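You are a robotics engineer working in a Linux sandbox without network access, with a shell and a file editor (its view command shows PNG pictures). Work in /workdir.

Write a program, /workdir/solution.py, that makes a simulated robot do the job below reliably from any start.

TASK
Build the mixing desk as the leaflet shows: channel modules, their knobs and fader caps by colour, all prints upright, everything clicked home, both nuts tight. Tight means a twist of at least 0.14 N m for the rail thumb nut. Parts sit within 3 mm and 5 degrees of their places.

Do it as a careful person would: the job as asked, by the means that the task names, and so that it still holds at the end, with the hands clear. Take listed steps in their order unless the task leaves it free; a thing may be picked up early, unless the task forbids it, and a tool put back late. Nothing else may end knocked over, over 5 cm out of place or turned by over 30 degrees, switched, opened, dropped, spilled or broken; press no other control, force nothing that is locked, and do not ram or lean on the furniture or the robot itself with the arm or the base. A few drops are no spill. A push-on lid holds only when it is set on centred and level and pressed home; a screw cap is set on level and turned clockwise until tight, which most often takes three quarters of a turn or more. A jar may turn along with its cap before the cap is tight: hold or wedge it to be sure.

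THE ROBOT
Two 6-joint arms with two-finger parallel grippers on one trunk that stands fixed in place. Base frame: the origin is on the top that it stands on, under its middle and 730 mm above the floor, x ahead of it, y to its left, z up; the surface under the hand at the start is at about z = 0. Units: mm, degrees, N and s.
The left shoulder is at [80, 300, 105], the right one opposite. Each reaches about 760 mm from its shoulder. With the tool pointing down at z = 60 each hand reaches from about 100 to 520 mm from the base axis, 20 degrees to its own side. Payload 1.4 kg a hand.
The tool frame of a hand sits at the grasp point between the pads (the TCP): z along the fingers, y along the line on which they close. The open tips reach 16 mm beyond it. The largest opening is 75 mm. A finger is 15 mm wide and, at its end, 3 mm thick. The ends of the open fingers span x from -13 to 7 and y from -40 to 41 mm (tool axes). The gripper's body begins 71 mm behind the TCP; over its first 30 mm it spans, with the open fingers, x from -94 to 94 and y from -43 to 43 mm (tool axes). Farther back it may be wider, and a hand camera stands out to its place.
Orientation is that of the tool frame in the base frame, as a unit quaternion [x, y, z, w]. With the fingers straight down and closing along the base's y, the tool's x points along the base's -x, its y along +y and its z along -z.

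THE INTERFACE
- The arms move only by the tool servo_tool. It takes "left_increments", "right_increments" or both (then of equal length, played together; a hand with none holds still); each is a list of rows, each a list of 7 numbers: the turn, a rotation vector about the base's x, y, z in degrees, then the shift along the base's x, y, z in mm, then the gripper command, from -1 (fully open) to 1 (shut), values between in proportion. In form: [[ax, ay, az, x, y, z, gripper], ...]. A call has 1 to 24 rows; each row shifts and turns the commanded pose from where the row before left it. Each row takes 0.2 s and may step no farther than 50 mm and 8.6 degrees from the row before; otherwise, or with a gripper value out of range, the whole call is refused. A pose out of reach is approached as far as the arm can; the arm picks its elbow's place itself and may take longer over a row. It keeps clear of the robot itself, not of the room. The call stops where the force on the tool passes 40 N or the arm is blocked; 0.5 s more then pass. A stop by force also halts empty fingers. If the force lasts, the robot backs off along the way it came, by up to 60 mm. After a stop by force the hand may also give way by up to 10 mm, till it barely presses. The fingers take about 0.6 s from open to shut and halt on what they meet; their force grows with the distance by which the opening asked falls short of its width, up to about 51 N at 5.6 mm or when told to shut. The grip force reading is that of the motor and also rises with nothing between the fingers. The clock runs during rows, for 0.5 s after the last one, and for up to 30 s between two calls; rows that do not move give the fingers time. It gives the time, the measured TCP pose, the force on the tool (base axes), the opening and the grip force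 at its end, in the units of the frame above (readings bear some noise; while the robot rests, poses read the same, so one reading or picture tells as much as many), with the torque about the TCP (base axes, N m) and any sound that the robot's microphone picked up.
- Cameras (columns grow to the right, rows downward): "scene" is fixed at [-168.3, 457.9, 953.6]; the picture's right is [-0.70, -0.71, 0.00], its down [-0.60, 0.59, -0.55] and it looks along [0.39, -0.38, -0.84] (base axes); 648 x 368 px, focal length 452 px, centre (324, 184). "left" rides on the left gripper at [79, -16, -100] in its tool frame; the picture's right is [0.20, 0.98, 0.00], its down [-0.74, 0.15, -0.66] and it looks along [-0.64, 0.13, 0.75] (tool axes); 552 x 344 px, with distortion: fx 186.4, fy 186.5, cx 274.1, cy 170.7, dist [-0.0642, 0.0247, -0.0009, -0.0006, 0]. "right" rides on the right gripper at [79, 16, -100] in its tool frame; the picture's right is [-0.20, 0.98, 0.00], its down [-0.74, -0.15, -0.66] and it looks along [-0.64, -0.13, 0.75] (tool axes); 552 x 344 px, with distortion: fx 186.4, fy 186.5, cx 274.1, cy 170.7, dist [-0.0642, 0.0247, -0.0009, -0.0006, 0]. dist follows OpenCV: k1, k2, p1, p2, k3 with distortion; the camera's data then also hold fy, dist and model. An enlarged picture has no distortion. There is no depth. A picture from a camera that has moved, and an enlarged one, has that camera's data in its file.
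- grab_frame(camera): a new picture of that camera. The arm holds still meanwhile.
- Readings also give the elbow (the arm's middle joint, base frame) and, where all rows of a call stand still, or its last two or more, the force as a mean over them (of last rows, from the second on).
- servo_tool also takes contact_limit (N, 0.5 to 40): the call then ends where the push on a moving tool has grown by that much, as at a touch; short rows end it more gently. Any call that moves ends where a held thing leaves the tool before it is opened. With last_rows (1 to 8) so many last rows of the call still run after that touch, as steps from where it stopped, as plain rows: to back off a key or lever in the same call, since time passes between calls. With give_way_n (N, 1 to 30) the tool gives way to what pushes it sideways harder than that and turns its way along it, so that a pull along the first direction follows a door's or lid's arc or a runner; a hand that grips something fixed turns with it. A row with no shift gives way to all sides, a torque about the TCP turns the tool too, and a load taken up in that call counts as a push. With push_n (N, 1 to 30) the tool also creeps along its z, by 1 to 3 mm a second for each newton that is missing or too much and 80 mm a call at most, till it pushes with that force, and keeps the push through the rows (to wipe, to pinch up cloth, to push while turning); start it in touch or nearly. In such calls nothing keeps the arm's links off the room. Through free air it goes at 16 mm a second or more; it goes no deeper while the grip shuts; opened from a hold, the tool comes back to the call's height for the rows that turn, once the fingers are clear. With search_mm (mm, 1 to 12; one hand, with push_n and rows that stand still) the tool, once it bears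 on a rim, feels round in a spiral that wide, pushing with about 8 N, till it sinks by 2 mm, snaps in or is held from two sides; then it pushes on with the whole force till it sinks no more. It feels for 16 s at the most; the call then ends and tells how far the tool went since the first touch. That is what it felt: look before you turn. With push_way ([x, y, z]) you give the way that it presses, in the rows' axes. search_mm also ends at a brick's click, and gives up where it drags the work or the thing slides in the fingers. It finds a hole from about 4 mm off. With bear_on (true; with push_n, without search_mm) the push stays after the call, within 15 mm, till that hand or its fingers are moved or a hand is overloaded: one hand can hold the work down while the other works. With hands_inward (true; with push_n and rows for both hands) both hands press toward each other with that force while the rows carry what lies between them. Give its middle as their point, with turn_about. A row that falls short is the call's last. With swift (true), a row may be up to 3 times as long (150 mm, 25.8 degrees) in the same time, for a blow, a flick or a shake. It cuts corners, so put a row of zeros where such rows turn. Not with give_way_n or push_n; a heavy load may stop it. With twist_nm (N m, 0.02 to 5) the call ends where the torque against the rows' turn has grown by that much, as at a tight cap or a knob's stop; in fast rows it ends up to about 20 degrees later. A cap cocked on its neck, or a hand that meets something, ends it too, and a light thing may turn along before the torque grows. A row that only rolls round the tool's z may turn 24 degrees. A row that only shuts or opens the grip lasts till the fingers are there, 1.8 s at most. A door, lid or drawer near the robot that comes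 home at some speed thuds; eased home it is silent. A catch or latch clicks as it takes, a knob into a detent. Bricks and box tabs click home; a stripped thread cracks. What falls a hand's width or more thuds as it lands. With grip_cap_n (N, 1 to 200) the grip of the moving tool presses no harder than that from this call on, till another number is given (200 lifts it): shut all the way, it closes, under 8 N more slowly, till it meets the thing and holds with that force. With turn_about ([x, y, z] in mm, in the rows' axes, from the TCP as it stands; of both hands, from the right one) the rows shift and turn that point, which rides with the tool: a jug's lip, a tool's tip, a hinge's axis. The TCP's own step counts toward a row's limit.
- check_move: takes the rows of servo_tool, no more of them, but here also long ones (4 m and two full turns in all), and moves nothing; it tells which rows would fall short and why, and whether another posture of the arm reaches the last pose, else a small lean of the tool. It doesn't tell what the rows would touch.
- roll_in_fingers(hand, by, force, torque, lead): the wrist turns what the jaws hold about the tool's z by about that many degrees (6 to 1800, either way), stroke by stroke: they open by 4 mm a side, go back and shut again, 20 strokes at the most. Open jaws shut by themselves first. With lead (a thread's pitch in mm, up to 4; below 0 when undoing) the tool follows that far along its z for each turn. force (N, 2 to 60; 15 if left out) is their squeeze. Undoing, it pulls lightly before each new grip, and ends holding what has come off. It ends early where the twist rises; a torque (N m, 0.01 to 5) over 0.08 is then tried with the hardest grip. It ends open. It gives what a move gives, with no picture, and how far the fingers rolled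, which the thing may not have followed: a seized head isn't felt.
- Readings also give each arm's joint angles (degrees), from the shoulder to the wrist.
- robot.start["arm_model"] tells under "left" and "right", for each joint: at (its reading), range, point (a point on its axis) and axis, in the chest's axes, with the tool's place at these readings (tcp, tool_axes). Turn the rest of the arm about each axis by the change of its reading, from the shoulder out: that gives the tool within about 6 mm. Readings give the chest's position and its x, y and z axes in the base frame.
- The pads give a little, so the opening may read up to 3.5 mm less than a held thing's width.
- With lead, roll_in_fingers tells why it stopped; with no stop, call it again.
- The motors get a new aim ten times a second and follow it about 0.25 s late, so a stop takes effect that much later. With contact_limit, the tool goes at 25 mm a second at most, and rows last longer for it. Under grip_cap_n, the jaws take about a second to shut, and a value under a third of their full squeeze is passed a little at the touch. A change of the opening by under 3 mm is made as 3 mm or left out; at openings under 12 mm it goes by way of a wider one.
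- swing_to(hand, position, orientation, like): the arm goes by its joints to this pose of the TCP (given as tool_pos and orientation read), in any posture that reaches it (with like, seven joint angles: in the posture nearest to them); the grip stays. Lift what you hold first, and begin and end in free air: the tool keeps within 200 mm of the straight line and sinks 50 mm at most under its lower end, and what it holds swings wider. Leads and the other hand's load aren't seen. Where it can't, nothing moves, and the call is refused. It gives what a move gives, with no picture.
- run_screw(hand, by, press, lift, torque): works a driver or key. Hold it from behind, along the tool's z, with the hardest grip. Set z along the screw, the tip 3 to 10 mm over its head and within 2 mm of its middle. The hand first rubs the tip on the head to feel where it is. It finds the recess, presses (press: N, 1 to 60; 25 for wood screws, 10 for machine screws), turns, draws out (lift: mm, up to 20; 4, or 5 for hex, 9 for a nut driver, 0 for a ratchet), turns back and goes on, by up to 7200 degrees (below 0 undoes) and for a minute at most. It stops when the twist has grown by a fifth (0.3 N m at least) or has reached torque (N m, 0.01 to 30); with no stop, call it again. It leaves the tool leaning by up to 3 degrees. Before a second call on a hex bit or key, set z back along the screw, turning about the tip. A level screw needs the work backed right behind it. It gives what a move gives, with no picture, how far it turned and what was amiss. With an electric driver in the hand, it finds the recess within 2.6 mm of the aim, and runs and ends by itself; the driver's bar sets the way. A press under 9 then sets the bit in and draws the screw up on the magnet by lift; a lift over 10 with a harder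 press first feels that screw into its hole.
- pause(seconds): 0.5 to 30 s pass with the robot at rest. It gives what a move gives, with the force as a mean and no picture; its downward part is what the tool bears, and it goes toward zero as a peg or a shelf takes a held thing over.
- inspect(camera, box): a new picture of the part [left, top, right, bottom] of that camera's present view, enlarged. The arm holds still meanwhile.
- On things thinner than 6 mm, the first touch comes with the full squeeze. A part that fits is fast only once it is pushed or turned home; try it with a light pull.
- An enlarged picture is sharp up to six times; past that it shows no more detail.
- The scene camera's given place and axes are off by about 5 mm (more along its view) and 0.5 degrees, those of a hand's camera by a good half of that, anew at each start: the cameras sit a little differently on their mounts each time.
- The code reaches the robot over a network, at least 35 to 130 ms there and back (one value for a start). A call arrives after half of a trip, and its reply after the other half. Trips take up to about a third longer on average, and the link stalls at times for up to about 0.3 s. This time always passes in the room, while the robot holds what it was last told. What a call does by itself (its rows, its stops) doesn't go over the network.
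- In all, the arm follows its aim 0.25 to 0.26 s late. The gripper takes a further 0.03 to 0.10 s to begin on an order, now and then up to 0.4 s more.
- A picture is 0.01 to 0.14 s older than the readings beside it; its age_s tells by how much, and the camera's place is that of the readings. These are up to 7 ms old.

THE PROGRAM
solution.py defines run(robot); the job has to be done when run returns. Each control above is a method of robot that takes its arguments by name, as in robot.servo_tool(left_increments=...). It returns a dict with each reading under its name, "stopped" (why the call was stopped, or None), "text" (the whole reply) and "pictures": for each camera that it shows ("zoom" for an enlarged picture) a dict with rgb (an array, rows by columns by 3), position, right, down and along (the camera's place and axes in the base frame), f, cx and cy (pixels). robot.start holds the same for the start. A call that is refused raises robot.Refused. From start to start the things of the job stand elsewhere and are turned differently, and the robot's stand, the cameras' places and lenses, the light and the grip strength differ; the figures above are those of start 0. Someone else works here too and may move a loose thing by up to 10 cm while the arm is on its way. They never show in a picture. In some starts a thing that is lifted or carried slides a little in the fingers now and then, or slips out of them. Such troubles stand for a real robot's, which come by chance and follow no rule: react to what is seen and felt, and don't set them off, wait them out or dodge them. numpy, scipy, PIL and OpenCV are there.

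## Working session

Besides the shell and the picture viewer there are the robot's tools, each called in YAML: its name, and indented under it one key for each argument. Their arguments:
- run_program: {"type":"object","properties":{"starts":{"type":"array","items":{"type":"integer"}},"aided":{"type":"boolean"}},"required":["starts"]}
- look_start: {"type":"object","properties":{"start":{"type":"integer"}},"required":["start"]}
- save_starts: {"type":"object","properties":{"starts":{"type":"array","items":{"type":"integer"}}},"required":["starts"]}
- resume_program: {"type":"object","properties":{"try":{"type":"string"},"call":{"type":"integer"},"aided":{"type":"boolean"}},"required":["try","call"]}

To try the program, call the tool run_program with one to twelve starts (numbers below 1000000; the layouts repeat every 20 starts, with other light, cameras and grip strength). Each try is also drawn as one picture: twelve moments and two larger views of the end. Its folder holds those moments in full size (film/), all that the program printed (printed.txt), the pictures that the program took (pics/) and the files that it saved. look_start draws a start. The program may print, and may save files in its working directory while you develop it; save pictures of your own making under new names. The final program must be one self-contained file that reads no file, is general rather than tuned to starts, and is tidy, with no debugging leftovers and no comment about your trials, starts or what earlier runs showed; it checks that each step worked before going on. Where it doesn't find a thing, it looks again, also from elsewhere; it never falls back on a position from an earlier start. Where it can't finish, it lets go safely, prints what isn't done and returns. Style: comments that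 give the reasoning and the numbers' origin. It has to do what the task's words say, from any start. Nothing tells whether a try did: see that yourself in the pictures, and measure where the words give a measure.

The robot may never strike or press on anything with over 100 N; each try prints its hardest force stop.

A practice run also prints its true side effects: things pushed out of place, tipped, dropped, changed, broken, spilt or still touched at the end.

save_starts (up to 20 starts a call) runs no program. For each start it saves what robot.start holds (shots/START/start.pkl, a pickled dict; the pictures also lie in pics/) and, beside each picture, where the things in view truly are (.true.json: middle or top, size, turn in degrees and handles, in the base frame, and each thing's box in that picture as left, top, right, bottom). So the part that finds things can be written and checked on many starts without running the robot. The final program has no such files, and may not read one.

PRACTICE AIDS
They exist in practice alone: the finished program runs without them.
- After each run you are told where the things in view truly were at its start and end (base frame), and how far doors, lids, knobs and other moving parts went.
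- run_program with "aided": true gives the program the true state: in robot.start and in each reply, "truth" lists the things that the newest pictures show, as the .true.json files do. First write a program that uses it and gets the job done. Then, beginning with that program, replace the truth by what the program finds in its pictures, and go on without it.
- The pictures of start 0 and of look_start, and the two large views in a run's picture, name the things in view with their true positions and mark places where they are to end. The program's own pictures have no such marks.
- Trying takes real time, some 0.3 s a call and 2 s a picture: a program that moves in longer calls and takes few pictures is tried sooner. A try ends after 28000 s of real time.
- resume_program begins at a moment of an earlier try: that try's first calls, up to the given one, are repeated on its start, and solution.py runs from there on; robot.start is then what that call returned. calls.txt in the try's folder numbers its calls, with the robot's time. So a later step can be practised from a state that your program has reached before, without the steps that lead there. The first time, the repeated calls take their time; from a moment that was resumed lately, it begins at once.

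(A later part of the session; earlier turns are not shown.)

View /workdir/view/a.png

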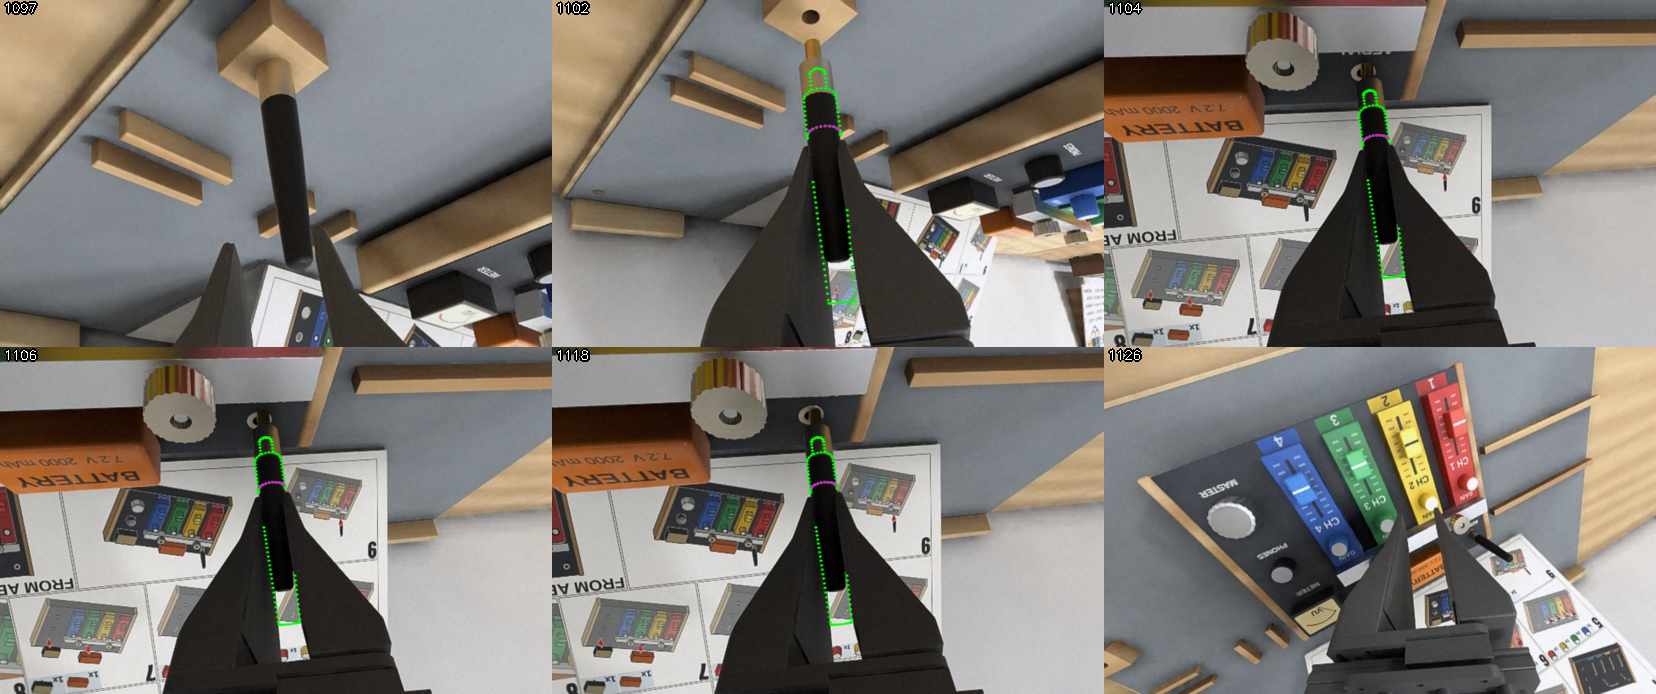

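```bash
cd /workdir; cat src/45_parts.py; grep -h "study aerial" runs/030_*/log.txt | cut -c1-100 | awk '{$1="";$2="";print}' | head -50
```

```text
# --------------------------------------------------------------------------
# The parts
# --------------------------------------------------------------------------

HALF_TURNS = (turn(X, 180), turn(Y, 180), turn(Z, 180))
# Between two pictures the camera's own pose is off by about DRIFT. Far from the desk,
# where the calibration is less sure, or after a nudge, a part may seem as far as ASTRAY.
DRIFT, ASTRAY = leeway(0.4, 1.0), leeway((2, 2, 5), (7, 7, 2.5))
# How far a part that rests on a known surface may be from its pose in the map.
RESTING = leeway((0.6, 0.6, 3), (2, 2, 1))

Holds = namedtuple("Holds", "T width cost")


def heighten(doubt, up, by, accuracy):
    """The likeliest step, and the covariance left, once a thing is found so much higher."""
    row = np.r_[0, 0, 0, up]
    gain = doubt @ row / (row @ doubt @ row + accuracy ** 2)
    return gain * by, doubt - np.outer(gain, row @ doubt)


def pinching(middle, axis, angle, flip, depth):
    """The tool's pose that shuts along an axis, its fingertips so far past a point."""
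    sideways = at(middle) @ nudge(np.r_[swing(Y, axis), 0, 0, 0])
    return sideways @ turn(Y, angle) @ turn(Z, flip) @ at(0, 0, depth - TIP)


class Part:
    """A part of the kit, its seat and what is known of where it is.

    Each kind sets:
    same      turns that leave it as it is
    alike     turns that leave only its body's outline about as it is
    rests     turns from upright into the ways it can lie on a flat top, best first
    carded    whether it plugs in by a card, and so ends just where it should
    stands    whether upright is one of these, or needs a rack or a lucky balance
    lean      how far off a rest it may be let go and still fall into it
    pinches   where to hold it: the point between the pads, their axis, the width, a cost
    depths    how far the fingertips may pass that point, each with a cost
    entry     the way from where it first meets its seat till it is home
    feet      the points that have to meet their holes
    push      the most force (N) to push it home with, or 0 if it is no push fit
    thread    how much of the entry has to be screwed
    slides    how much of the entry it may slide by itself
    """

    same, alike, rests = (HERE,), HALF_TURNS, (HERE,)
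    # Push fits take up to 30 N; at 40 N the robot would back off.
    holder, least_score, long, push, thread, slides = None, 0.62, False, 31, 0, 0
    carded, stands, lean, depths = False, True, 24, ((4, 0), (1.5, 0.5), (-1, 1.5))

    def __init__(self, name, shape, seat, tone="metal"):
        self.name, self.shape, self.seat, self.tone = name, shape, seat, tone
        self.skin = np.vstack([s.skin(4) for s in shape.solids])
        self.T, self.doubt, self.evidence, self.last_seen = None, None, None, np.zeros(3)
        # While it has not been seen, the arms keep clear of where it is likely to be.
        self.likely = self.holder
        # A nut is seated once it is on its stud, but done only when it is tight.
        self.seated = self.done = False
        # How often it has been put down, and from which sides it has been looked at.
        self.layovers, self.bearings = 0, []

    @property
    def middle(self):
        return apply(self.T, self.shape.centre)

    @property
    def goal(self):
        """How far the hand has to be able to take it."""
        return at(0, 0, self.thread + self.slides) @ self.seat

    @property
    def lift(self):
        """How far to raise it, to be clear of its seat or of what it lay on."""
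        return self.entry - self.thread - self.slides + 15

    @property
    def flips(self):
        middle = self.shape.centre
        return np.array([at(middle) @ R @ at(-middle) for R in (HERE, *self.alike)])

    def clears(self, hold, opening):
        """The gap between the part and a hand that is open so far."""
        hand = hand_balls(round(opening), 1)
        return (self.shape.gaps(apply(hold, hand[:, :3])) - hand[:, 3] / 2).min()

    def holds(self):
        """Tool poses in its frame at which only the pads touch it, with widths and costs."""
        holds = []
        for (middle, axis, width, cost), flip, angle, (depth, toll) in itertools.product(
                self.pinches, (0,) if isinstance(self, Round) else (0, 180), range(0, 360, 10),
                self.depths):
            T = pinching(middle, axis, angle, flip, depth)
            if self.clears(T, width + 2) > -0.5:
                holds.append((T, width, cost + toll))
        return Holds(*map(np.array, zip(*holds)))

    def lying(self, R, middle):
        """Its pose when so turned, with its middle above a point of a flat top."""
        T = R @ at(-self.shape.centre)
        return at(middle[:2], middle[2] - apply(T, self.skin)[:, 2].min()) @ T

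    def credible(self, view, found, share=0.35):
        """Whether a fit is good, with at least that share of the part's upper half in view."""
        points = apply(found.T, self.skin)
        return (found.score > self.least_score
                and view.shows(points[points[:, 2] > points[:, 2].mean()]).mean() > share)

    def marked_down(self, view, found):
        """The fit with a lower score, by how much of its paint lies outside its outline."""
        if self.tone not in TONES or found.score < self.least_score:
            return found
        scale = view.focal[0] / norm(apply(found.T, self.shape.centre) - view.eye)
        outside = 1 - view.covered((solid, found.T) for solid in self.shape.solids)
        away = cv2.distanceTransform(outside, cv2.DIST_L2, 3) / scale
        paint = view.tones[self.tone] & (away < 8) & ((away == 0) | (view.taken == 0))
        patches = cv2.connectedComponents(paint.view(np.uint8))[1]
        own = away[np.isin(patches, patches[paint & (away == 0)])]
        return found._replace(score=found.score * (1 - 2 * (own > 1.5).sum() / (len(own) + 1)))

    def wears_its_tone(self, view, T):
        inside = view.covered([(self.shape.solids[0], T)])
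        colours = view.rgb[inside > 0]
        shares = {tone: mask.mean() for tone, mask in tones(colours[None]).items()}
        chief = max(shares, key=shares.get)
        if self.tone in shares:
            return chief == self.tone and shares[chief] > 0.03
        around = np.median(view.rgb[cv2.dilate(inside, disc(12)) > inside].max(1))
        grey = np.ptp(colours, axis=1) < 0.28 * colours.max(1)
        black = (colours.max(1) < 0.6 * around).mean()
        return shares[chief] < 0.2 and (black > 0.15 if self.tone == "black" else
                                        black < 0.3 and grey.mean() > 0.4)

    def suppose(self, T):
        """Begin anew from a rough pose."""
        self.T, self.doubt = T, leeway(5, 4) ** 2
        self.evidence, self.bearings = np.zeros(len(self.flips)), []

    def adopt(self, view, found, floor):
        """Begin anew from a first sighting."""
        self.suppose(found.T)
        self.bearings.append((view.eye - self.middle)[:2])
        # True sightings have a merit of 1.5 to 8 times the radius, shadows far less.
        if not self.study(view, floor) or self.evidence.max() < self.shape.radius:
            self.T = None

    def forget(self, nearby=False):
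        if self.T is not None:
            self.last_seen, self.likely, self.T = self.middle, self.T if nearby else None, None

    def study(self, view, floor):
        """Add what a picture tells of its pose and of which way round it is."""
        T, spread = self.T, np.linalg.cholesky(self.doubt + DRIFT ** 2)
        near, far = (fit([(self.shape, T)], view, within) for within in (spread, ASTRAY))
        if far.score > near.score + 0.05:
            T, spread = far.T, leeway(2, 2)
        first = T @ inv(self.flips[self.evidence.argmax()])
        fits = [self.marked_down(view, self.refit(view, first @ flip, spread, floor))
                for flip in self.flips]
        if not self.credible(view, max(fits, key=merit)):
            return False
        self.evidence += [merit(found) for found in fits]
        best = fits[self.evidence.argmax()]
        self.T, self.doubt = best.T, best.covariance
        return True

    def refit(self, view, T, spread, floor):
        """A picture tells little of a part's distance and lean; that it rests on something
        tells more. Only where that fits worse may it lean on what is not in the map."""
        free = fit([(self.shape, T)], view, spread)
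        resting = fit([(self.shape, self.settled(free.T, view.eye, floor))], view, RESTING)
        return resting if merit(resting) > 0.85 * merit(free) else free

    def settled(self, T, eye, floor):
        """The pose that it would sink into while its middle stays on the line of sight."""
        for _ in range(4):
            points, middle = apply(T, self.skin), apply(T, self.shape.centre)
            # The map makes things a little wider than they are.
            below = np.min([floor.height_at(points + 2 * aside) for aside in (X, Y, -X, -Y)], 0)
            # Each point rises with two leans (by degree) and with the middle.
            rises = np.c_[np.radians(np.cross(points - middle, Z))[:, :2], np.ones(len(points))]
            *leans, rise = linprog(Z, -rises, points[:, 2] - below,
                                   bounds=[(-6, 6), (-6, 6), (None, None)]).x
            shift = at_height(eye, middle - eye, middle[2] + rise) - middle
            T = nudge(np.r_[leans, 0, shift], middle) @ T
        return T

    @property
    def sure(self):
        """Whether it has shown clearly, and its prints and holes have told which way round
        it is by 12 mm of edges. Four further looks have to do in any case."""
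        second, best = np.sort(self.evidence)[-2:]
        return best > max(second + 12, 3.5 * self.shape.radius) or len(self.bearings) > 4


class Module(Part):
    # On a flat top it leans on its card; on its side it can be held only ahead of the card.
    rests, stands, lean, long = (HERE, *turn(X, (32.5, -32.5, 90, -90))), False, 16, True
    pinches = [((x, 0, 10), Y, 34.6, abs(x) / 30) for x in (-24, 0, 24)]
    pinches += [((x, 0, 9.85), Z, 19.7, 2) for x in (-50, 51)]
    carded, entry, feet = True, CARD_DEPTH, [(x, 0, -CARD_DEPTH) for x in (-35, 35)]


class Rail(Part):
    same, alike, rests = (HERE, turn(Z, 180)), (turn(Y, 90),), (HERE, turn(Y, -90))
    lean, long, depths = 32, True, ((4, 0), (0, 0.3), (-3.5, 1))
    pinches = [((0, y, 10), axis, width, abs(y) / 15)
               for y in (-20, 0, 20) for axis, width in ((X, 18), (Z, 20))]
    entry, feet, push = STUD_HEIGHT - TAB_HEIGHT, [(0, y, 0) for y in (-52, 52)], 0
    # The fingertips may meet the modules before it is quite down.
    slides = 7


class Round(Part):
    same, alike = turn(Z, np.arange(0, 360, 15)), (turn(X, 180),)
    rests, feet = turn(X, (0, 90, 180)), [(0, 0, 0)]


class Knob(Round):
    entry = SHAFT_HEIGHT - KNOB_GAP

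    @property
    def pinches(self):
        return [(self.shape.centre, Y, 2 * norm(self.shape.corners[:, :2]).mean(), 0)]


class Nut(Round):
    # It tips over its collar's edge at 40 degrees.
    lean, pinches = 16, [((0, 0, 9.2), Y, 21.8, 0)]
    entry, push, thread = STUD_HEIGHT - TAB_HEIGHT - RAIL_HEIGHT, 0, 6


class Aerial(Round):
    rests, stands, holder = turn(X, (0, 90)), False, at(AERIAL_BLOCK, BLOCK_TOP)
    pinches = [((0, 0, z), Y, 13.9 - z / 15, z / 60) for z in (27, 47, 62)]
    entry, feet = PLUG_DEPTH, [(0, 0, -PLUG_DEPTH)]


class Cap(Part):
    same, alike = (HERE, turn(Z, 180)), turn(X, (90, 180, 270))
    rests = (HERE, turn(X, 90), turn(Y, 90), turn(X, 180))
    pinches = [((0, 0, 8), Y, 15.6, 0), ((0, 0, 8), X, 23.6, 0.3), ((0, 0, 8), Z, 16, 1)]
    entry, feet = TANG_HEIGHT - CAP_GAP, [(x, 0, 0) for x in (-4, 4)]
    # It clicks at about 10 N; if it is stuck, much more would roll it off its tang.
    push = 17


class Battery(Part):
    rests = (HERE, *turn(Y, (33, -33, 90, -90)), *turn(X, (90, -90, 180)))
    stands, lean = False, 8
    # Lengthwise it leaves only 2.5 mm to each open finger.
    pinches = [((0, y, 14), X, 33.8, abs(y) / 30) for y in (-14, 0, 14)]
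    pinches += [((0, 0, 13), Y, 70, 7)] + [((0, y, 13), Z, 26, 3) for y in (-29, 29)]
    carded, entry, feet = True, CARD_DEPTH, [(0, y, -CARD_DEPTH) for y in (-20, 20)]


class Meter(Part):
    rests = (HERE, *turn(X, (23, -23, 90, -90)), *turn(Y, (90, -90, 180)))
    stands, lean = False, 16
    pinches = [((0, 0, 12), X, 38, 0), ((0, 0, 12), Y, 52, 0.3)]
    carded, entry, feet = True, CARD_DEPTH, [(x, 0, -CARD_DEPTH) for x in (-14, 14)]

    def wears_its_tone(self, view, T):
        # Its face is not black, but tells enough by its print.
        return angle_between(T[:3, 2], view.eye - place(T)) < 70 or super().wears_its_tone(view, T)


def kit():
    """All parts, in the leaflet's order."""
    modules = [Module(f"{c} module", module_shape(c), at(SLOTS[c], 0), c) for c in PAINTS]
    rail = Rail("rail", rail_shape(), at(np.mean(STUDS, 0), TAB_HEIGHT))
    nut = nut_shape()
    nuts = [Nut(f"{side} nut", nut, at(stud, TAB_HEIGHT + RAIL_HEIGHT))
            for side, stud in zip(("left", "right"), STUDS)]
    knobs = [Knob(f"{m.tone} knob", knob_shape((8.9, 8.1), 17, 6.95, PAINTS[m.tone]),
                  m.seat @ at(GAIN_X, 0, MODULE_HEIGHT + KNOB_GAP), m.tone) for m in modules]
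    caps = [Cap(f"{m.tone} fader cap", cap_shape(m.tone),
                m.seat @ at(FADER_X, 0, MODULE_HEIGHT + CAP_GAP), m.tone) for m in modules]
    return [*modules, rail, *nuts, *knobs, *caps,
            Battery("battery", battery_shape(), at(BATTERY_SEAT, 0), "orange"),
            Meter("meter", meter_shape(), at(METER_SLOT, 0), "black"),
            Knob("master knob", master_shape(), at(MASTER_SHAFT, KNOB_GAP)),
            Knob("phones knob", knob_shape((11.8, 10.9), 17, 9.25), at(PHONES_SHAFT, KNOB_GAP),
                 "black"),
            Aerial("aerial", aerial_shape(), at(AERIAL_SOCKET, 0.5), "black")]
  c90] study aerial 90 True [ 25. -318.8 15. ] tilt 1.5 ev [102. 8.]
  c125] study aerial 125 True [ 27. -326.4 22.6] tilt 1.0 ev [178. -12.]
  c1156] study aerial 1156 True [ 30. -318.5 21.7] tilt 2.4 ev [254. 11.]
  c1223] study aerial 1223 True [ -91.6 -264.7 -33.2] tilt 91.8 ev [145. 30.]
  c1226] study aerial 1226 True [ -91.1 -265.2 -32.5] tilt 91.4 ev [283. 48.]
  c1230] study aerial 1230 True [ -95.5 -261.3 -29.5] tilt 90.5 ev [387. 68.]
  c1305] study aerial 1305 True [-54.7 494.1 -43. ] tilt 91.5 ev [132. 21.]
  c1307] study aerial 1307 True [-53.2 492.8 -41.8] tilt 92.5 ev [279. 35.]
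  c1309] study aerial 1309 True [-54.4 493.6 -43.3] tilt 91.3 ev [406. 55.]
  c1311] study aerial 1311 True [-55.8 493.6 -42.6] tilt 91.1 ev [525. 42.]
  c128] study aerial 128 True [ 19.8 -319.3 14.9] tilt 2.9 ev [117. 4.]
  c138] study aerial 138 True [ 26.9 -320.8 16.3] tilt 1.6 ev [222. -13.]
  c881] study aerial 881 True [ 22.9 -320. 12.4] tilt 2.4 ev [343. 14.]
  c1031] study aerial 1031 True [ -82.4 -573.6 -40.5] tilt 91.5 ev [129. 39.]
  c1033] study aerial 1033 True [ -86.7 -573.7 -40. ] tilt 91.5 ev [258. 54.]
  c1035] study aerial 1035 True [ -85.6 -572.5 -39.4] tilt 91.7 ev [398. 62.]
  c1067] study aerial 1067 True [-281. 90.9 -43. ] tilt 91.7 ev [124. 47.]
  c1069] study aerial 1069 True [-283.1 90.9 -41.9] tilt 91.4 ev [252. 59.]
  c1074] study aerial 1074 True [-282.6 88.7 -42.5] tilt 91.2 ev [371. 100.]
  c107] study aerial 107 True [ 24.3 -314.4 16.7] tilt 2.7 ev [90. 1.]
  c149] study aerial 149 True [ 23.4 -320.9 13.6] tilt 3.0 ev [179. 33.]
  c1025] study aerial 1025 True [ 23.9 -320.7 22.8] tilt 1.0 ev [288. 105.]
  c1027] study aerial 1027 True [ 23.6 -321.9 21.1] tilt 1.3 ev [406. 163.]
  c1232] study aerial 1232 True [-165.6 -534. -40.8] tilt 91.5 ev [129. 33.]
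  c1234] study aerial 1234 True [-166.9 -534.9 -40.3] tilt 92.1 ev [241. 16.]
  c1236] study aerial 1236 True [-161.6 -534.9 -40.3] tilt 91.8 ev [340. 34.]
  c1311] study aerial 1311 True [-181.5 -537.3 -41.3] tilt 91.6 ev [124. 19.]
  c1314] study aerial 1314 True [-182.4 -537.6 -40.9] tilt 92.0 ev [247. 28.]
  c1316] study aerial 1316 True [-181.6 -538.1 -40.8] tilt 91.5 ev [376. 50.]
  c1318] study aerial 1318 True [-176.4 -538.2 -40.8] tilt 91.7 ev [482. 54.]
  c106] study aerial 106 True [ 19.4 -319.9 14.8] tilt 1.5 ev [116. 11.]
  c126] study aerial 126 True [ 24.5 -317.1 15.6] tilt 3.4 ev [216. -7.]
  c862] study aerial 862 True [ 22.3 -318. 9.6] tilt 2.4 ev [322. 22.]
  c864] study aerial 864 True [ 21.5 -322. 9.9] tilt 0.6 ev [421. 41.]
  c58] study aerial 58 True [ 23.7 -317.6 13.4] tilt 1.4 ev [108. 12.]
  c150] study aerial 150 True [ 25.7 -323.7 14.9] tilt 1.7 ev [223. 36.]
  c1004] study aerial 1004 True [ 24.4 -319.6 12.8] tilt 1.3 ev [336. 76.]
  c133] study aerial 133 True [ 20.7 -317.9 15.8] tilt 3.0 ev [123. 29.]
  c148] study aerial 148 True [ 25.9 -322.2 18.2] tilt 1.3 ev [240. 57.]
  c926] study aerial 926 True [ 21.2 -318.7 15.8] tilt 3.4 ev [361. 75.]
  c73] study aerial 73 True [ 26.2 -320.7 18. ] tilt 1.3 ev [101. -5.]
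  c98] study aerial 98 True [ 24.9 -320.2 16.5] tilt 1.4 ev [169. -25.]
  c772] study aerial 772 True [ 23.1 -317.9 12.7] tilt 6.3 ev [283. 0.]
  c774] study aerial 774 True [ 21.9 -319.4 12.2] tilt 6.2 ev [391. -10.]
  c94] study aerial 94 True [ 21.9 -320.5 15.8] tilt 1.3 ev [114. 17.]
  c121] study aerial 121 True [ 27.1 -317.5 17. ] tilt 3.5 ev [224. 10.]
  c978] study aerial 978 True [ 25.7 -318.9 17.6] tilt 2.9 ev [321. 24.]
  c116] study aerial 116 True [ 19.9 -315.5 14.8] tilt 2.8 ev [109. 9.]
  c158] study aerial 158 True [ 24.8 -322.7 16.3] tilt 1.2 ev [222. 29.]
  c994] study aerial 994 True [ 24.1 -318.8 14. ] tilt 3.4 ev [337. 45.]
```

```bash
cd /workdir; sed -n 1,272p src/30_vision.py
```

```text
# --------------------------------------------------------------------------
# Fitting shapes to pictures by their edges
# --------------------------------------------------------------------------

# Edge strength is the step in brightness per pixel over the brightness itself.
# Grain gives about 0.01, a clean edge 0.05 to 0.4.
CLEAR_EDGE = 0.05
# Blur and lighting make a part look larger or smaller by this much (mm) all round.
SIZE_DOUBT = 0.1

Edges = namedtuple("Edges", "pixel across gain points hue light loose weight length rough")
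Fit = namedtuple("Fit", "T score length information covariance")
CHANCE = np.random.default_rng(0).standard_normal((500, 6))

# Range of hue (degrees) and least saturation of each paint. The table's wood
# has a hue of about 35 and a saturation of up to 0.5.
TONES = {"red": (-20, 13, 0.45), "orange": (13, 32, 0.62), "yellow": (39, 66, 0.53),
         "green": (95, 170, 0.3), "blue": (200, 245, 0.36)}


def tones(rgb):
    """For each paint, which pixels of a picture have it."""
    hue, saturation, value = cv2.split(cv2.cvtColor(rgb, cv2.COLOR_RGB2HSV))
    return {name: ((hue - low) % 360 < high - low) & (saturation > least) & (value > 35)
            for name, (low, high, least) in TONES.items()}


class View:
    """A picture, the camera's pose and the (shape, pose) pairs that may hide things in it."""

    def __init__(self, picture, T, blockers=()):
        self.T, self.blockers = T, list(blockers)
        self.focal = np.array([picture["f"], picture.get("fy", picture["f"])])
        # The given centre counts from the picture's corner, arrays from a pixel's middle.
        self.centre = np.array([picture["cx"], picture["cy"]]) - 0.5
        self.dist = picture.get("dist", np.zeros(5))
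        self.rgb = cv2.GaussianBlur(picture["rgb"].astype(np.float32), (0, 0), 0.6)
        self.size = np.array(self.rgb.shape[1::-1])

    @property
    def eye(self):
        return place(self.T)

    def behind(self, blockers):
        """The same view with more things that may hide others."""
        view = copy.copy(self)
        view.blockers = [*self.blockers, *blockers]
        return view

    def tones(self):
        return tones(self.rgb)

    def taken(self):
        """A mask of the known parts, with a margin."""
        solids = [(s, T) for shape, T in self.blockers if shape.marks for s in shape.solids]
        return cv2.dilate(self.covered((s, T) for s, T in solids if s.hue.any()), disc(4))

    def project(self, points):
        """Pixels of points; those behind the camera land far outside the picture."""
        local = (points - self.eye) @ self.T[:3, :3]
        depth = np.maximum(local[..., 2], 1e-3)
        x, y = (np.clip(local[..., k] / depth, -3, 3) for k in (0, 1))
        k1, k2, p1, p2, k3 = self.dist
        r = x * x + y * y
        bulge = 1 + r * (k1 + r * (k2 + r * k3))
        bent = [x * bulge + 2 * p1 * x * y + p2 * (r + 2 * x * x),
                y * bulge + 2 * p2 * x * y + p1 * (r + 2 * y * y)]
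        return np.stack(bent, -1) * self.focal + self.centre

    def rays(self, pixels):
        K = np.array([[self.focal[0], 0, self.centre[0]], [0, self.focal[1], self.centre[1]],
                      [0, 0, 1]])
        flat = cv2.undistortPoints(np.reshape(pixels, (-1, 1, 2)).astype(float), K, self.dist)
        return unit(np.c_[flat[:, 0], np.ones(len(flat))] @ self.T[:3, :3].T)

    def inside(self, pixels, border=3):
        return ((pixels > border) & (pixels < self.size - 1 - border)).all(-1)

    def colours(self, pixels):
        """The colours at a two-dimensional array of pixels."""
        return cv2.remap(self.rgb, pixels.astype(np.float32), None, cv2.INTER_CUBIC,
                         borderMode=cv2.BORDER_REPLICATE)

    def shows(self, points):
        return self.inside(self.project(points)) & ~self.hidden(points)

    def paint(self, points):
        """The colours at those of the points that are in view."""
        column, row = np.rint(self.project(points[self.shows(points)])).astype(int).T
        return self.rgb[row, column]

    def hidden(self, points, others=()):
        hidden = np.zeros(len(points), bool)
        for shape, T in (*self.blockers, *others):
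            back = inv(T)
            hidden |= shape.hides(apply(back, points), apply(back, self.eye), -0.15)
        return hidden

    def shows_well(self, points):
        """Which points are near, seen steeply enough and clear of the border and the hand."""
        around = points + 15 * np.array([X, Y, -X, -Y])[:, None]
        shown = self.inside(self.project(around), 10).all(0) & ~self.hidden(points)
        shown &= self.hidden(around.reshape(-1, 3) + 40 * Z).reshape(4, -1).sum(0) == 0
        return shown & (norm(self.eye - points) < 400) & (angle_between(self.eye - points, Z) < 52)

    def covered(self, solids):
        """A mask of the pixels that (solid, pose) pairs take up."""
        mask = np.zeros(self.size[::-1], np.uint8)
        for solid, T in solids:
            points = apply(T, solid.hull)
            points = points[angle_between(points - self.eye, self.T[:3, 2]) < 80]
            if len(points):
                cv2.fillConvexPoly(mask, cv2.convexHull(self.project(points).astype(np.int32)), 1)
        return mask

    def edges(self, shape, T, others=()):
        """The points of a shape's outline, creases and marks that this picture shows."""
        eye = apply(inv(T), self.eye)
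        way = unit(eye - shape.points)
        front1, front2 = dot(way, shape.n1), dot(way, shape.n2)
        rim = (front1 > 0) != (front2 > 0)
        flat = (np.minimum(front1, front2) > 0.12) & shape.sharp
        i = np.flatnonzero((rim | flat) & (shape.seen > 0))
        side = unit(np.cross(shape.along[i], way[i]))
        side *= np.sign(dot(side, shape.out[i]) + 1e-9)[:, None]
        local = shape.points[i] + shape.soft[i, None] * np.where(rim[i, None], side, shape.out[i])
        keep = self.inside(self.project(apply(T, local)))
        keep[keep] = ~shape.hides(local[keep], eye, -0.15, shape.owner[i[keep]])
        keep[keep] = ~self.hidden(apply(T, local[keep]), others)
        i, points, side = i[keep], apply(T, local[keep]), side[keep] @ T[:3, :3].T
        pixel = self.project(points)
        rates = np.stack([self.project(points + 0.1 * e) - pixel for e in np.eye(3)], -1) * 10
        tangent = unit(dot(rates, (shape.along[i] @ T[:3, :3].T)[:, None]))
        across = tangent[:, ::-1] * [1, -1]
        gain = (rates * across[..., None]).sum(1)
        sign = np.sign(dot(gain, side))[:, None]
        crease, mark = ~rim[i] & (shape.owner[i] >= 0), shape.owner[i] < 0
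        hue = shape.hue[i] * ~crease[:, None]
        # Any step counts where nothing is known about the two sides, and a little otherwise.
        known = (norm(hue) > 0) | (shape.light[i] != 0)
        loose = np.where(known, np.where(mark, 0, 0.25), 1)
        weight = shape.seen[i] * np.where(crease, 0.3, 1)
        if shape.mirrors:
            rise = np.maximum(shape.n1[i] @ T[2, :3], shape.n2[i] @ T[2, :3])
            weight = np.where(mark, weight, np.interp(rise, (0.3, 0.7), (0.2, 1)))
        return Edges(pixel, across * sign, gain * sign, points, hue, shape.light[i], loose, weight,
                     shape.length[i], shape.rough[i] * norm(gain))

    def responses(self, edges, offsets):
        """How much the picture looks like each edge at the offsets (px) across it."""
        step = offsets[1] - offsets[0]
        pixels = edges.pixel[:, None] + edges.across[:, None] * offsets[:, None]
        beside = edges.across[:, None, ::-1] * [1, -1]
        profile = sum(self.colours(pixels + k * beside) for k in (-1.2, 0, 1.2)) / 3
        change = gaussian_filter1d(profile, 0.7 / step, axis=1, order=1, mode="nearest") / step
        level = gaussian_filter1d(profile.mean(-1), 3 / step, axis=1, mode="nearest") + 20
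        light = change.mean(-1)
        # Shade scales a colour; what is left of the change is one of hue.
        tint = change - profile * (light / (profile.mean(-1) + 1))[..., None]
        wanted = -1.5 * dot(tint, edges.hue[:, None]) - light * edges.light[:, None]
        anything = np.sqrt(light ** 2 + 2 * dot(tint, tint))
        return (np.maximum(wanted, 0) + edges.loose[:, None] * anything) / level


def clarity(response):
    return response ** 2 / (response ** 2 + (CLEAR_EDGE / 2) ** 2)


def nearest_edges(view, edges, reach):
    """Offset (px) and clarity of the best edge within reach of each expected one."""
    offsets = np.arange(-reach - 2, reach + 2.01, 0.5)
    R = view.responses(edges, offsets)
    before, here, after = R[:, :-2], R[:, 1:-1], R[:, 2:]
    peak = (here >= before) & (here > after) & (abs(offsets[1:-1]) <= reach)
    worth = peak * np.sqrt(here) * np.exp(-0.5 * (offsets[1:-1] / reach) ** 2)
    rows, k = np.arange(len(R)), worth.argmax(1)
    a, b, c = before[rows, k], here[rows, k], after[rows, k]
    fine = np.clip(0.25 * (c - a) / (2 * b - a - c + 1e-9), -0.5, 0.5)
    return offsets[k + 1] + fine, clarity(b) * peak[rows, k]


def weakest_side(view, shape, T):
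    """The least share of edges met among those that face one way. Furniture offers
    long straight edges, but seldom ones that close all round."""
    edges = view.edges(shape, T)
    met = nearest_edges(view, edges, 2 + round(np.median(edges.rough)))[1]
    facing = np.maximum(edges.across @ circle(1, 0, sides=12)[:, :2].T, 0) ** 6
    length = edges.weight * edges.length
    return (((length * met) @ facing + 2) / (length @ facing + 2)).min()


def slopes(edges, pivot):
    """Pixels by which each edge moves across itself for a unit of each part of a step."""
    return np.c_[np.radians(np.cross(edges.points - pivot, edges.gain)), edges.gain]


def leeway(turn, shift):
    """Standard deviations of a step, as a matrix that scales six unit variables."""
    return np.diag(np.r_[np.broadcast_to(turn, 3), np.broadcast_to(shift, 3)].astype(float))


def search(view, edges, pivot, spread):
    """The step within the spread that lays most edges on the picture's, and their share.

    Edges are taken to move only across themselves, so one strip of pixels for
    each serves all guesses. The guesses close in on the best in five rounds.
    """
    edges = Edges(*(column[::1 + len(edges.pixel) // 300] for column in edges))
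    J = slopes(edges, pivot) @ spread
    sway = np.median(norm(J))
    reach = int(np.clip(3 * sway + 3, 5, 60))
    R = clarity(view.responses(edges, np.arange(-reach, reach + 1.0)))
    best, rows = np.zeros(6), np.arange(len(R))
    for width in (1.2, 0.7, 0.4, 0.2, 0.1):
        slack = max(0.35 * width * sway, 0.6)
        blurred = gaussian_filter1d(maximum_filter1d(R, 1 + 2 * int(slack / 2), axis=1), slack, 1)
        guesses = np.vstack([best, best + width * CHANCE])
        k = np.clip(np.rint(guesses @ J.T).astype(int) + reach, 0, 2 * reach)
        worth = blurred[rows, k] @ edges.weight * np.exp(-0.008 * dot(guesses, guesses))
        best = guesses[worth.argmax()]
    return best, worth.max() / edges.weight.sum()


def merit(found):
    """Edges met speak for a fit, edges missed against it."""
    return (found.score - 0.35) * found.length


def fit(items, view, spread, pivot=None, rough=True):
    """Move the (shape, pose) pairs as one until their edges lie on the picture's.

    The spread (see leeway) says how far from the given pose the truth may be.
    Returns the first pair's new pose, the share of edges met, their length and,
    for a step about the pivot, the picture's information and the covariance left.
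    """
    shape, T = items[0]
    pivot = apply(T, shape.centre) if pivot is None else pivot
    z, result = np.zeros(6), None
    for reach in (None, None, 3, 2, 1.5) if rough else (3, 2, 1.5):
        step = spread @ z
        moved = [(s, nudge(step, pivot) @ P) for s, P in items]
        each = [view.edges(*item, moved[:k] + moved[k + 1:]) for k, item in enumerate(moved)]
        edges = Edges(*(np.concatenate(column) for column in zip(*each)))
        if len(edges.pixel) < 12:
            return Fit(T, 0.0, 0.0, np.zeros((6, 6)), spread @ spread.T)
        if reach is None:
            narrow = 0.4 if z.any() else 1.0
            z = z + narrow * search(view, edges, pivot + step[3:], narrow * spread)[0]
            continue
        scale = np.maximum(1, edges.rough)
        offset, clear = nearest_edges(view, edges, reach * round(np.median(scale)))
        # A seventh unknown lets the whole be a little larger or smaller than its model.
        G = slopes(edges, pivot + step[3:])
        swell = SIZE_DOUBT * dot(edges.gain, edges.points - pivot - step[3:]) / shape.radius
        J, left = np.c_[G @ spread, swell], offset
        # Neighbouring points share their errors: a picture counts as some 60 at most.
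        trust = edges.weight * clear * 60 / (60 + len(G)) / (0.5 * scale) ** 2
        for width in (reach, reach / 2, reach / 3):
            w = trust / (1 + (left / (width * scale)) ** 2)
            doubt = inv((J.T * w) @ J + np.eye(7))
            change = doubt @ (J.T @ (w * offset) - np.r_[z, 0])
            left = offset - J @ change
        z = z + change[:6]
        length = edges.weight * edges.length
        met = length @ (clear * np.exp(-0.5 * (left / scale) ** 2))
        result = Fit(nudge(spread @ z, pivot) @ T, met / length.sum(), length.sum(),
                     (G.T * w) @ G, spread @ doubt[:6, :6] @ spread.T)
    return result
```

```bash
cd /workdir; grep -n "PRINT\|STOPPED.*force" runs/030_start1{20,22,27,36,37,39,34}/log.txt | grep -v "is built" | sed 's/runs.030_start//; s/\/log.txt//' | cut -c1-110; cat src/40_arm.py
```

```text
120:425:[ 2228 c697] PRINT yellow knob: it does not go in
120:463:[ 2429 c775] PRINT green knob: the right arm cannot reach
120:473:[ 2491 c802] PRINT green knob: the right arm cannot reach
120:755:[ 3698 c1187] PRINT aerial: it is not to be seen between the fingers
120:783:[ 3917 c1260] PRINT aerial: stopped in row 2 (left hand): the arm was blocked; the commanded pose is n
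122:298:[ 2189 c638] STOPPED stopped in row 2 (right hand): the force on the tool passed its limit at 41 N (th
122:299:[ 2189 c638] PRINT red knob: stopped in row 2 (right hand): the force on the tool passed its limit at 
122:306:[ 2219 c653] STOPPED stopped in row 2 (right hand): the force on the tool passed its limit at 42 N (th
122:307:[ 2219 c653] PRINT red knob: stopped in row 2 (right hand): the force on the tool passed its limit at 
122:436:[ 2799 c852] PRINT blue fader cap: it is no longer where it was
122:520:[ 3140 c967] PRINT master knob: it is no longer where it was
122:745:[ 3931 c1197] PRINT aerial: it does not go in
122:774:[ 4149 c1268] PRINT aerial: stopped in row 2 (right hand): the arm was blocked; the commanded pose is 
122:778:[ 4205 c1286] STOPPED stopped in row 1 (right hand): the force on the tool passed its limit at 40 N (t
127:173:[ 1164 c390] PRINT right nut: it is no longer where it was
127:249:[ 1859 c541] PRINT yellow knob: it is not between the fingers as it should be
127:256:[ 1902 c564] PRINT yellow knob: it is not between the fingers as it should be
127:347:[ 2366 c730] PRINT red fader cap: the left arm cannot reach
136:245:[ 1760 c531] PRINT red knob: it is not between the fingers as it should be
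136:284:[ 1941 c599] PRINT red knob: the left arm cannot reach
136:316:[ 2100 c650] PRINT red knob: the left arm cannot reach
136:348:[ 2241 c704] PRINT yellow knob: it is no longer where it was
136:559:[ 3145 c1022] PRINT master knob: it is no longer where it was
136:640:[ 3517 c1120] STOPPED stopped in row 3 (right hand): the force on the tool passed its limit at 40 N (t
136:642:[ 3517 c1120] PRINT aerial: stopped in row 3 (right hand): the force on the tool passed its limit at 4
137:343:[ 2126 c604] PRINT red fader cap: it is no longer where it was
137:351:[ 2184 c628] PRINT red fader cap: it is no longer where it was
137:363:[ 2334 c687] PRINT red fader cap: it is no longer where it was
137:374:[ 2394 c706] PRINT red fader cap: it is no longer where it was
137:383:[ 2471 c733] STOPPED stopped in row 2 (left hand): the force on the tool passed its limit at 43 N (the
137:384:[ 2471 c733] PRINT red fader cap: stopped in row 2 (left hand): the force on the tool passed its limit
137:394:[ 2525 c753] PRINT red fader cap: it is not to be seen between the fingers
137:633:[ 3674 c1105] PRINT phones knob: it does not go in
139:454:[ 2386 c815] PRINT green fader cap: it is not to be seen between the fingers
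134:193:[  873 c330] PRINT left nut: stopped in row 4 (right hand): the held thing left the tool; the commande
134:200:[  916 c354] PRINT left nut: it is not between the fingers as it should be


# --------------------------------------------------------------------------
# The arms
# --------------------------------------------------------------------------

# Axes, links and ranges as in robot.start["arm_model"]. The joints are waist,
# shoulder, elbow, wrist pitch, wrist side tilt and roll.
AXES = (Z, Y, Y, Y, X, Z)
LINKS = (at(20, 0, 0), at(0, 0, 264), at(-60, 0, 245), at(0, 0, 74), HERE, at(44, 0, 166.3))
LOWEST, HIGHEST = np.array([[-148, -88, 16, -88, -88, -118], [148, 118, 175, 88, 88, 118]])
SHOULDER = np.eye(6)[1]
# Drawn in, with the fingers down and as high as the wrist then allows.
TUCKED = np.array([0.0, 0, 92, 85, 0, 0])
WIDEST, TIP = 75.0, 16.0
UPPER_ARM = Shape([box((-50, 50), (-50, 50), (-300, 50))], pitch=400)
# What the readings miss, as standard deviations: the joints' zeros, their sag
# under the hand's weight, the pose of the arm's foot and the camera's mount.
ERRORS = np.array([0.1, 2, 2, 3, 3, 3] + [0.3] * 6 + [1, 1, 4, 30, 30, 12] + [0.5] * 3 + [2.5] * 3)
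# What even the calibrated readings miss: backlash and the links' bending.
PLAY = leeway(0.12, 0.5)
# Degrees by which each joint gives way to 1 N m, as read while pressing.
SOFTNESS = np.array([0.15, 0.12, 0.17, 4, 4, 4])


def chain(q):
    """The frames of shoulder, elbow, wrist, knuckle (twice) and tool, from the arm's foot."""
    links = (turn(axis, q[..., i]) @ LINKS[i] for i, axis in enumerate(AXES))
    return list(itertools.accumulate(links, np.matmul))


def solve(T):
    """The joint angles for tool poses given from the arm's foot; nan where there are none."""
    knuckle = apply(T, -place(LINKS[5]))
    waist = np.arctan2(knuckle[..., 1], knuckle[..., 0])
    M = turn(Z, -np.degrees(waist)) @ T
    pitch = np.arctan2(M[..., 0, 2], M[..., 2, 2]) % (2 * np.pi)
    out, up = norm(knuckle[..., :2]) - 20 - 74 * np.sin(pitch), knuckle[..., 2] - 74 * np.cos(pitch)
    upper, fore = 264, np.hypot(245, 60)
    with np.errstate(invalid="ignore"):
        bend = np.arccos((out ** 2 + up ** 2 - upper ** 2 - fore ** 2) / (2 * upper * fore))
    shoulder = np.arctan2(out, up) - np.arctan2(fore * np.sin(bend), upper + fore * np.cos(bend))
    elbow = bend + np.arctan2(60, 245)
    side, roll = np.arcsin(np.clip(-M[..., 1, 2], -1, 1)), np.arctan2(M[..., 1, 0], M[..., 1, 1])
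    return np.degrees(np.stack([waist, shoulder, elbow, pitch - shoulder - elbow, side, roll], -1))


def spare_range(q):
    """Degrees to the nearest end of a joint's range; negative out of reach."""
    return np.nan_to_num(np.minimum(q - LOWEST, HIGHEST - q).min(-1), nan=-99)


def levers(q, point):
    """About each joint, the lever of a downward force on a point of the tool."""
    frames = chain(q)
    point = apply(frames[5], point)
    return np.stack([dot(np.cross(Z, point - place(F)), F[..., :3, :3] @ axis)
                     for F, axis in zip([HERE] + frames, AXES)], -1)


def loads(q):
    """The levers of the hand's weight, each as a share of a long one."""
    return levers(q, (-29, 0, -96)) / (1, 400, 300, 150, 70, 15)


@functools.cache
def hand_shape(opening):
    """Fingers, body and drive in the tool frame."""
    # z, back edge, inner and outer face of a finger, from its tip to its root.
    levels = ((TIP, -4.9, 0, 2.5), (-9.6, -26.4, 0.6, 7.5), (-38, -51, 2.2, 19.6),
              (-49.3, -74, 2.9, 24.4), (-62, -96, 2, 27))
    rings = [[rectangle((back, 7), sorted(side * (opening / 2 + t) for t in faces), z)
              for side in (-1, 1)] for z, back, *faces in levels]
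    solids = [Solid(root, tip) for tips, roots in zip(rings, rings[1:])
              for tip, root in zip(tips, roots)]
    solids += [box((-97, 9), (-44, 44), (-88, -62)), drum((31, 31), (-166, -88), (-44, 0), 8)]
    return Shape(solids, pitch=50)


def balls(points, radius):
    return np.c_[points, np.full(len(points), radius)]


@functools.cache
def hand_balls(opening, sign):
    """The hand as rows of x, y, z and radius, densest at the fingertips."""
    solids = hand_shape(opening).solids
    camera = np.array([87, -18 * sign, -110])
    return np.vstack([balls(s.skin(4), 0) for s in solids[:2]]
                     + [balls(s.skin(12), 2) for s in solids[2:4]]
                     + [balls(s.skin(20), 7) for s in solids[4:]]
                     + [balls(np.linspace((-20, 0, -130), camera, 6), 14), balls([camera], 24)])


@functools.cache
def lookouts():
    """Joint angles that hold the hand, pointing more or less down, above all parts."""
    low, high = np.array([[-115, -25, 35, 45, -35, -112], [115, 55, 130, 85, 35, 112]])
    q = np.random.default_rng(0).uniform(low, high, (60000, 6))
    T = chain(q)[5]
    return q[(abs(T[:, 2, 3] - 95) < 55) & (T[:, 2, 2] < -0.72) & (norm(T[:, :2, 3]) > 130)][:6000]


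def camera_pose(picture):
    axes = np.c_[picture["right"], picture["down"], picture["along"]]
    return at(picture["position"]) @ nudge(np.r_[rotvec(axes), 0, 0, 0])


class Arm:
    """One arm: its readings, its calibration against the desk and its moves.

    Joint angles are always readings or commands; poses are always true ones.
    """

    def __init__(self, robot, name):
        self.robot, self.name, self.sign = robot, name, 1 if name == "left" else -1
        self.foot = self.stand = at(60, 300 * self.sign, 105)
        self.errors, self.doubt, self.sightings = np.zeros(24), np.diag(ERRORS), []
        # What the last picture of the desk says is still amiss just where the hand is.
        self.shift, self.clicks = HERE, 0
        self.note(robot.start)
        self.aim, self.span, self.load = self.q, WIDEST, np.zeros((0, 4))
        self.lens, self.cast = robot.start["pictures"][name], np.ones(3)
        self.mount = inv(self.foot @ chain(self.q)[5]) @ camera_pose(self.lens)

    def note(self, reply):
        def reading(what):
            return np.array(reply[f"{self.name}_{what}"], float)

        j, mirror = reading("joint angles"), -self.sign
        q = np.array([mirror * j[0], j[1], j[3], j[4], mirror * (j[5] - 90), mirror * j[6]])
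        # The tool's place is given more finely than the angles are.
        T = chain(q)[5]
        finer = solve(at(reading("tool_pos") - place(self.foot @ T)) @ T)
        self.q = finer if abs(finer - q).max() < 0.5 else q
        self.opening = float(reading("opening"))
        self.force, self.torque = (self.stand[:3, :3] @ reading(r) for r in ("ft_force", "torque"))

    def ask(self, tool, **arguments):
        """Call the robot and count the clicks that it has heard."""
        try:
            reply = tool(**arguments)
        except self.robot.Refused as why:
            raise Setback(f"the {self.name} arm refused: {why}") from None
        sounds = [line for line in reply["text"].splitlines() if line.startswith("heard")]
        self.clicks += any("snap" in line or "click" in line for line in sounds)
        return reply

    # Where the arm truly is

    def base(self, errors):
        return self.shift @ nudge(errors[12:18], place(self.stand)) @ self.stand

    def frames(self, q, errors=None):
        e = self.errors if errors is None else errors
        base = self.base(e)
        return [base @ F for F in chain(q + e[:6] + e[6:12] * loads(q))]

    def camera(self, q, errors=None):
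        e = self.errors if errors is None else errors
        return self.frames(q, e)[5] @ self.mount @ nudge(e[18:])

    def joints(self, T):
        q = solve(inv(self.base(self.errors)) @ T) - self.errors[:6]
        return q - self.errors[6:12] * loads(q)

    @property
    def tool(self):
        return self.frames(self.q)[5]

    def misses(self, q, seen, errors):
        """The steps by which desks seen from the camera lie off the true one, and their
        slopes against the errors."""
        def steps(e):
            desk = self.camera(q, e) @ seen
            return np.concatenate([rotvec(desk), place(desk)], -1)

        now = steps(errors)
        return now, np.stack([steps(errors + 0.01 * e) - now for e in np.eye(24)], -1) * 100

    def spread(self):
        """How far the desk may seem to lie off its place in a picture taken now."""
        J = self.misses(self.q, inv(self.camera(self.q)), self.errors)[1] @ self.doubt
        return np.linalg.cholesky(J @ J.T + 4 * PLAY ** 2)

    def learn(self, view, desk):
        """Add a fit of the desk and estimate the errors anew from all fits so far."""
        self.shift = HERE
        scatter = inv(desk.information + 1e-4 * np.eye(6)) + PLAY ** 2
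        self.sightings.append((self.q, inv(view.T) @ desk.T, inv(np.linalg.cholesky(scatter))))
        q, seen, whiten = (np.array(column) for column in zip(*self.sightings))
        trust = np.ones(len(q))
        for _ in range(3):
            miss, slope = self.misses(q, seen, self.errors)
            J = (whiten @ slope * trust[:, None, None]).reshape(-1, 24) * ERRORS
            miss = dot(whiten, miss[:, None])
            doubt = inv(J.T @ J + np.eye(24))
            change = -doubt @ (J.T @ (miss * trust[:, None]).ravel() + self.errors / ERRORS)
            self.errors = self.errors + ERRORS * change
            # A fit that disagrees with the rest by over four deviations counts less.
            left = miss + (whiten @ slope) @ (ERRORS * change)
            trust = 1 / np.sqrt(1 + dot(left, left) / 16)
        self.doubt = ERRORS[:, None] * np.linalg.cholesky(doubt)

    def anchor(self, view, desk):
        """Take the hand to be just where a fit of the desk, made in this posture, puts it."""
        self.shift = inv(desk.T) @ view.T @ inv(self.camera(self.q)) @ self.shift

    # Pictures

    def look(self, blockers, point=None, radius=0.0):
        """The whole view, or as large a one as shows a ball about the point."""
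        T = self.camera(self.q)
        frames = self.frames(self.q)
        blockers = [*blockers, (UPPER_ARM, frames[1]),
                    (hand_shape(round(self.opening + 1)), frames[5])]
        view = View(self.lens, T)
        half = view.size / 2
        zoom = 1 if point is None else half[1] * norm(point - view.eye) / view.focal[1] / radius
        if zoom < 1.1:
            picture = self.ask(self.robot.grab_frame, camera=self.name)["pictures"][self.name]
        else:
            half = half / min(zoom, 6)
            middle = np.clip(view.project(point), half, view.size - half)
            window = np.r_[middle - half, middle + half].tolist()
            picture = self.ask(self.robot.inspect, camera=self.name, box=window)["pictures"]["zoom"]
        view = View(picture, T, blockers)
        view.rgb /= self.cast
        return view

    # Moves

    def clearance(self, room, q, hand):
        """The least gap between the room and the forearm or the balls that ride on the tool,
        or between those and the upper arm."""
        frames = self.frames(q)
        elbow, wrist, knuckle = (place(F) for F in frames[1:4])
        links = np.concatenate([np.linspace(elbow, wrist, 7, axis=-2),
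                                np.linspace(wrist, knuckle, 3, axis=-2)], -2)
        points = np.concatenate([apply(frames[5], hand[:, :3]), links], -2)
        own = apply(inv(frames[1]) @ frames[5], hand[:, :3])
        own[..., 2] -= np.clip(own[..., 2], -264, 0)
        return np.minimum(room.gaps(points, np.r_[hand[:, 3], np.full(10, 42)]).min(-1),
                          (norm(own) - hand[:, 3] - 40).min(-1))

    def play(self, path, rest=1, **options):
        """Command a list of joint angles row by row, then so many rows of rest."""
        path = np.vstack([self.aim, *path, *[path[-1]] * rest])
        T = chain(path)[5]
        rows = np.c_[rotvec(T[1:] @ inv(T[:-1])), np.diff(place(T), axis=0),
                     np.full(len(T) - 1, 1 - 2 * self.span / WIDEST)].round(4)
        for first in range(0, len(rows), 24):
            options[f"{self.name}_increments"] = rows[first:first + 24].tolist()
            reply = self.ask(self.robot.servo_tool, **options)
            self.note(reply)
            self.aim = self.q if reply["stopped"] else path[min(first + 24, len(rows))]
            if reply["stopped"]:
                raise Setback(reply["stopped"])

    def glide(self, T, pace=10, gain=1.0, **options):
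        """Move the tool straight to a pose nearby, by so many mm a row.

        The command moves by what is left to go, so that repeated calls take up
        the few mm by which the joints' friction holds the tool back.
        """
        now = self.tool
        step = gain * step_of(T @ inv(now), place(now))
        count = int(1 + max(norm(step[:3]) / 6, norm(step[3:]) / pace))
        line = [nudge(step * k / count, place(now)) @ now for k in range(count + 1)]
        q = self.joints(np.array(line))
        path = self.aim + q[1:] - q[0]
        if spare_range(path).min() < -1.5:
            raise Setback(f"the {self.name} arm cannot reach")
        self.play(path, **options)

    def settle(self, T, tolerance):
        """Glide on till the readings put the fingertips where T has them."""
        for _ in range(4):
            if norm(apply(self.tool, TIP * Z) - apply(T, TIP * Z)) < tolerance:
                break
            self.glide(T, gain=0.85)

    def lower(self, by):
        self.glide(at(0, 0, -by) @ self.tool)

    def bear(self, force, point=TIP * Z):
        """Press straight down with a point of the tool that is in touch with something.

        The wrist is so soft that a hand which is merely sent downwards pushes along
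        the line from wrist to fingertips: that cocks a part and shoves the desk. So
        each joint is commanded ahead of its reading by just its share of the force.
        """
        aim = self.q + SOFTNESS * levers(self.q, point) * force / 1000
        self.play(stepped([self.aim, np.clip(aim, LOWEST - 1.5, HIGHEST + 1.5)], 20, 6)[1:])

    def relax(self):
        """Take back all push. The links spring back too, so it takes two goes."""
        for _ in range(2):
            self.bear(0)

    def grip(self, span):
        self.span = float(np.clip(span, 0, WIDEST))
        self.play([self.aim])

    def follow(self, corners, pace=35):
        """Go through joint angles in free air, by so many mm a row."""
        self.play(stepped([self.aim, *corners], pace, 7.5)[1:])
        # At rest the joints stand about where they are commanded. Leaning towards
        # their readings mends what is not known of the command after a stop.
        self.aim = (self.aim + self.q) / 2

    def waypoints(self, ends):
        """The two ends of a way, the same raised or drawn in, and lookouts between them."""
        tucked = np.c_[ends[:, 0], np.tile(TUCKED[1:], (2, 1))]
        detours = norm(lookouts()[:, None] - ends).sum(1)
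        stops = np.vstack([*(ends - lift * SHOULDER for lift in (0, 5, 12, 22)),
                           self.joints(at(0, 0, 30) @ self.frames(ends)[5]),
                           tucked, tucked - 20 * SHOULDER,
                           lookouts()[np.argsort(detours)[:1500:50]]])
        return stops[spare_range(stops) >= min(spare_range(ends).min(), 0)]

    def travel(self, room, goal):
        """Go to the joint angles by the shortest way that stays clear. The legs between
        waypoints are checked only as they come into question."""
        if spare_range(goal) < -1.5:
            raise Setback(f"the {self.name} arm cannot reach")
        hand = np.vstack([hand_balls(round(max(self.opening, self.span)), self.sign), self.load])
        ends = np.array([self.aim, goal])
        tight, tips = self.clearance(room, ends, hand), place(self.frames(ends)[5])
        stops, lack, least = self.waypoints(ends), {}, {}
        cost = norm(stops[:, None] - stops) + 3
        while True:
            before, legs = shortest_path(cost, indices=0, return_predecessors=True)[1], [(1, 1)]
            while legs[0][0]:
                legs.insert(0, (before[legs[0][0]], legs[0][0]))
            legs.pop()
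            if set(legs) <= set(lack):
                break
            for leg in set(legs) - set(lack):
                path = stepped(stops[list(leg)], 10, 4)
                gaps = self.clearance(room, path, hand)
                # 24 mm allow for corners cut at speed; near its ends a way may be as tight as they.
                need = (tight - 3 + norm(place(self.frames(path)[5])[:, None] - tips) / 4).min(1)
                lack[leg], least[leg] = max((np.minimum(need, 24) - gaps).max(), 0), gaps.min()
                cost[leg] += 10 * lack[leg] + 3 * lack[leg] ** 2
        if min(map(least.get, legs)) < min(tight.min() - 5, 2):
            raise Setback(f"the {self.name} arm finds no clear way")
        self.shift = HERE
        self.follow([stops[k] for _, k in legs], 35 if max(map(lack.get, legs)) < 8 else 10)


def stepped(corners, shift, angle):
    """A path through joint angles with steps of the tool of at most so many mm and degrees."""
    path = [corners[0]]
    for a, b in zip(corners, corners[1:]):
        T = chain(np.linspace(a, b, 13))[5]
        steps = 12 * max(norm(np.diff(place(T), axis=0)).max() / shift,
                         norm(rotvec(T[1:] @ inv(T[:-1]))).max() / angle)
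        path += list(np.linspace(a, b, int(np.ceil(steps - 1e-6)) + 1)[1:])
    return np.array(path + [corners[-1]] * (len(path) == 1))
```

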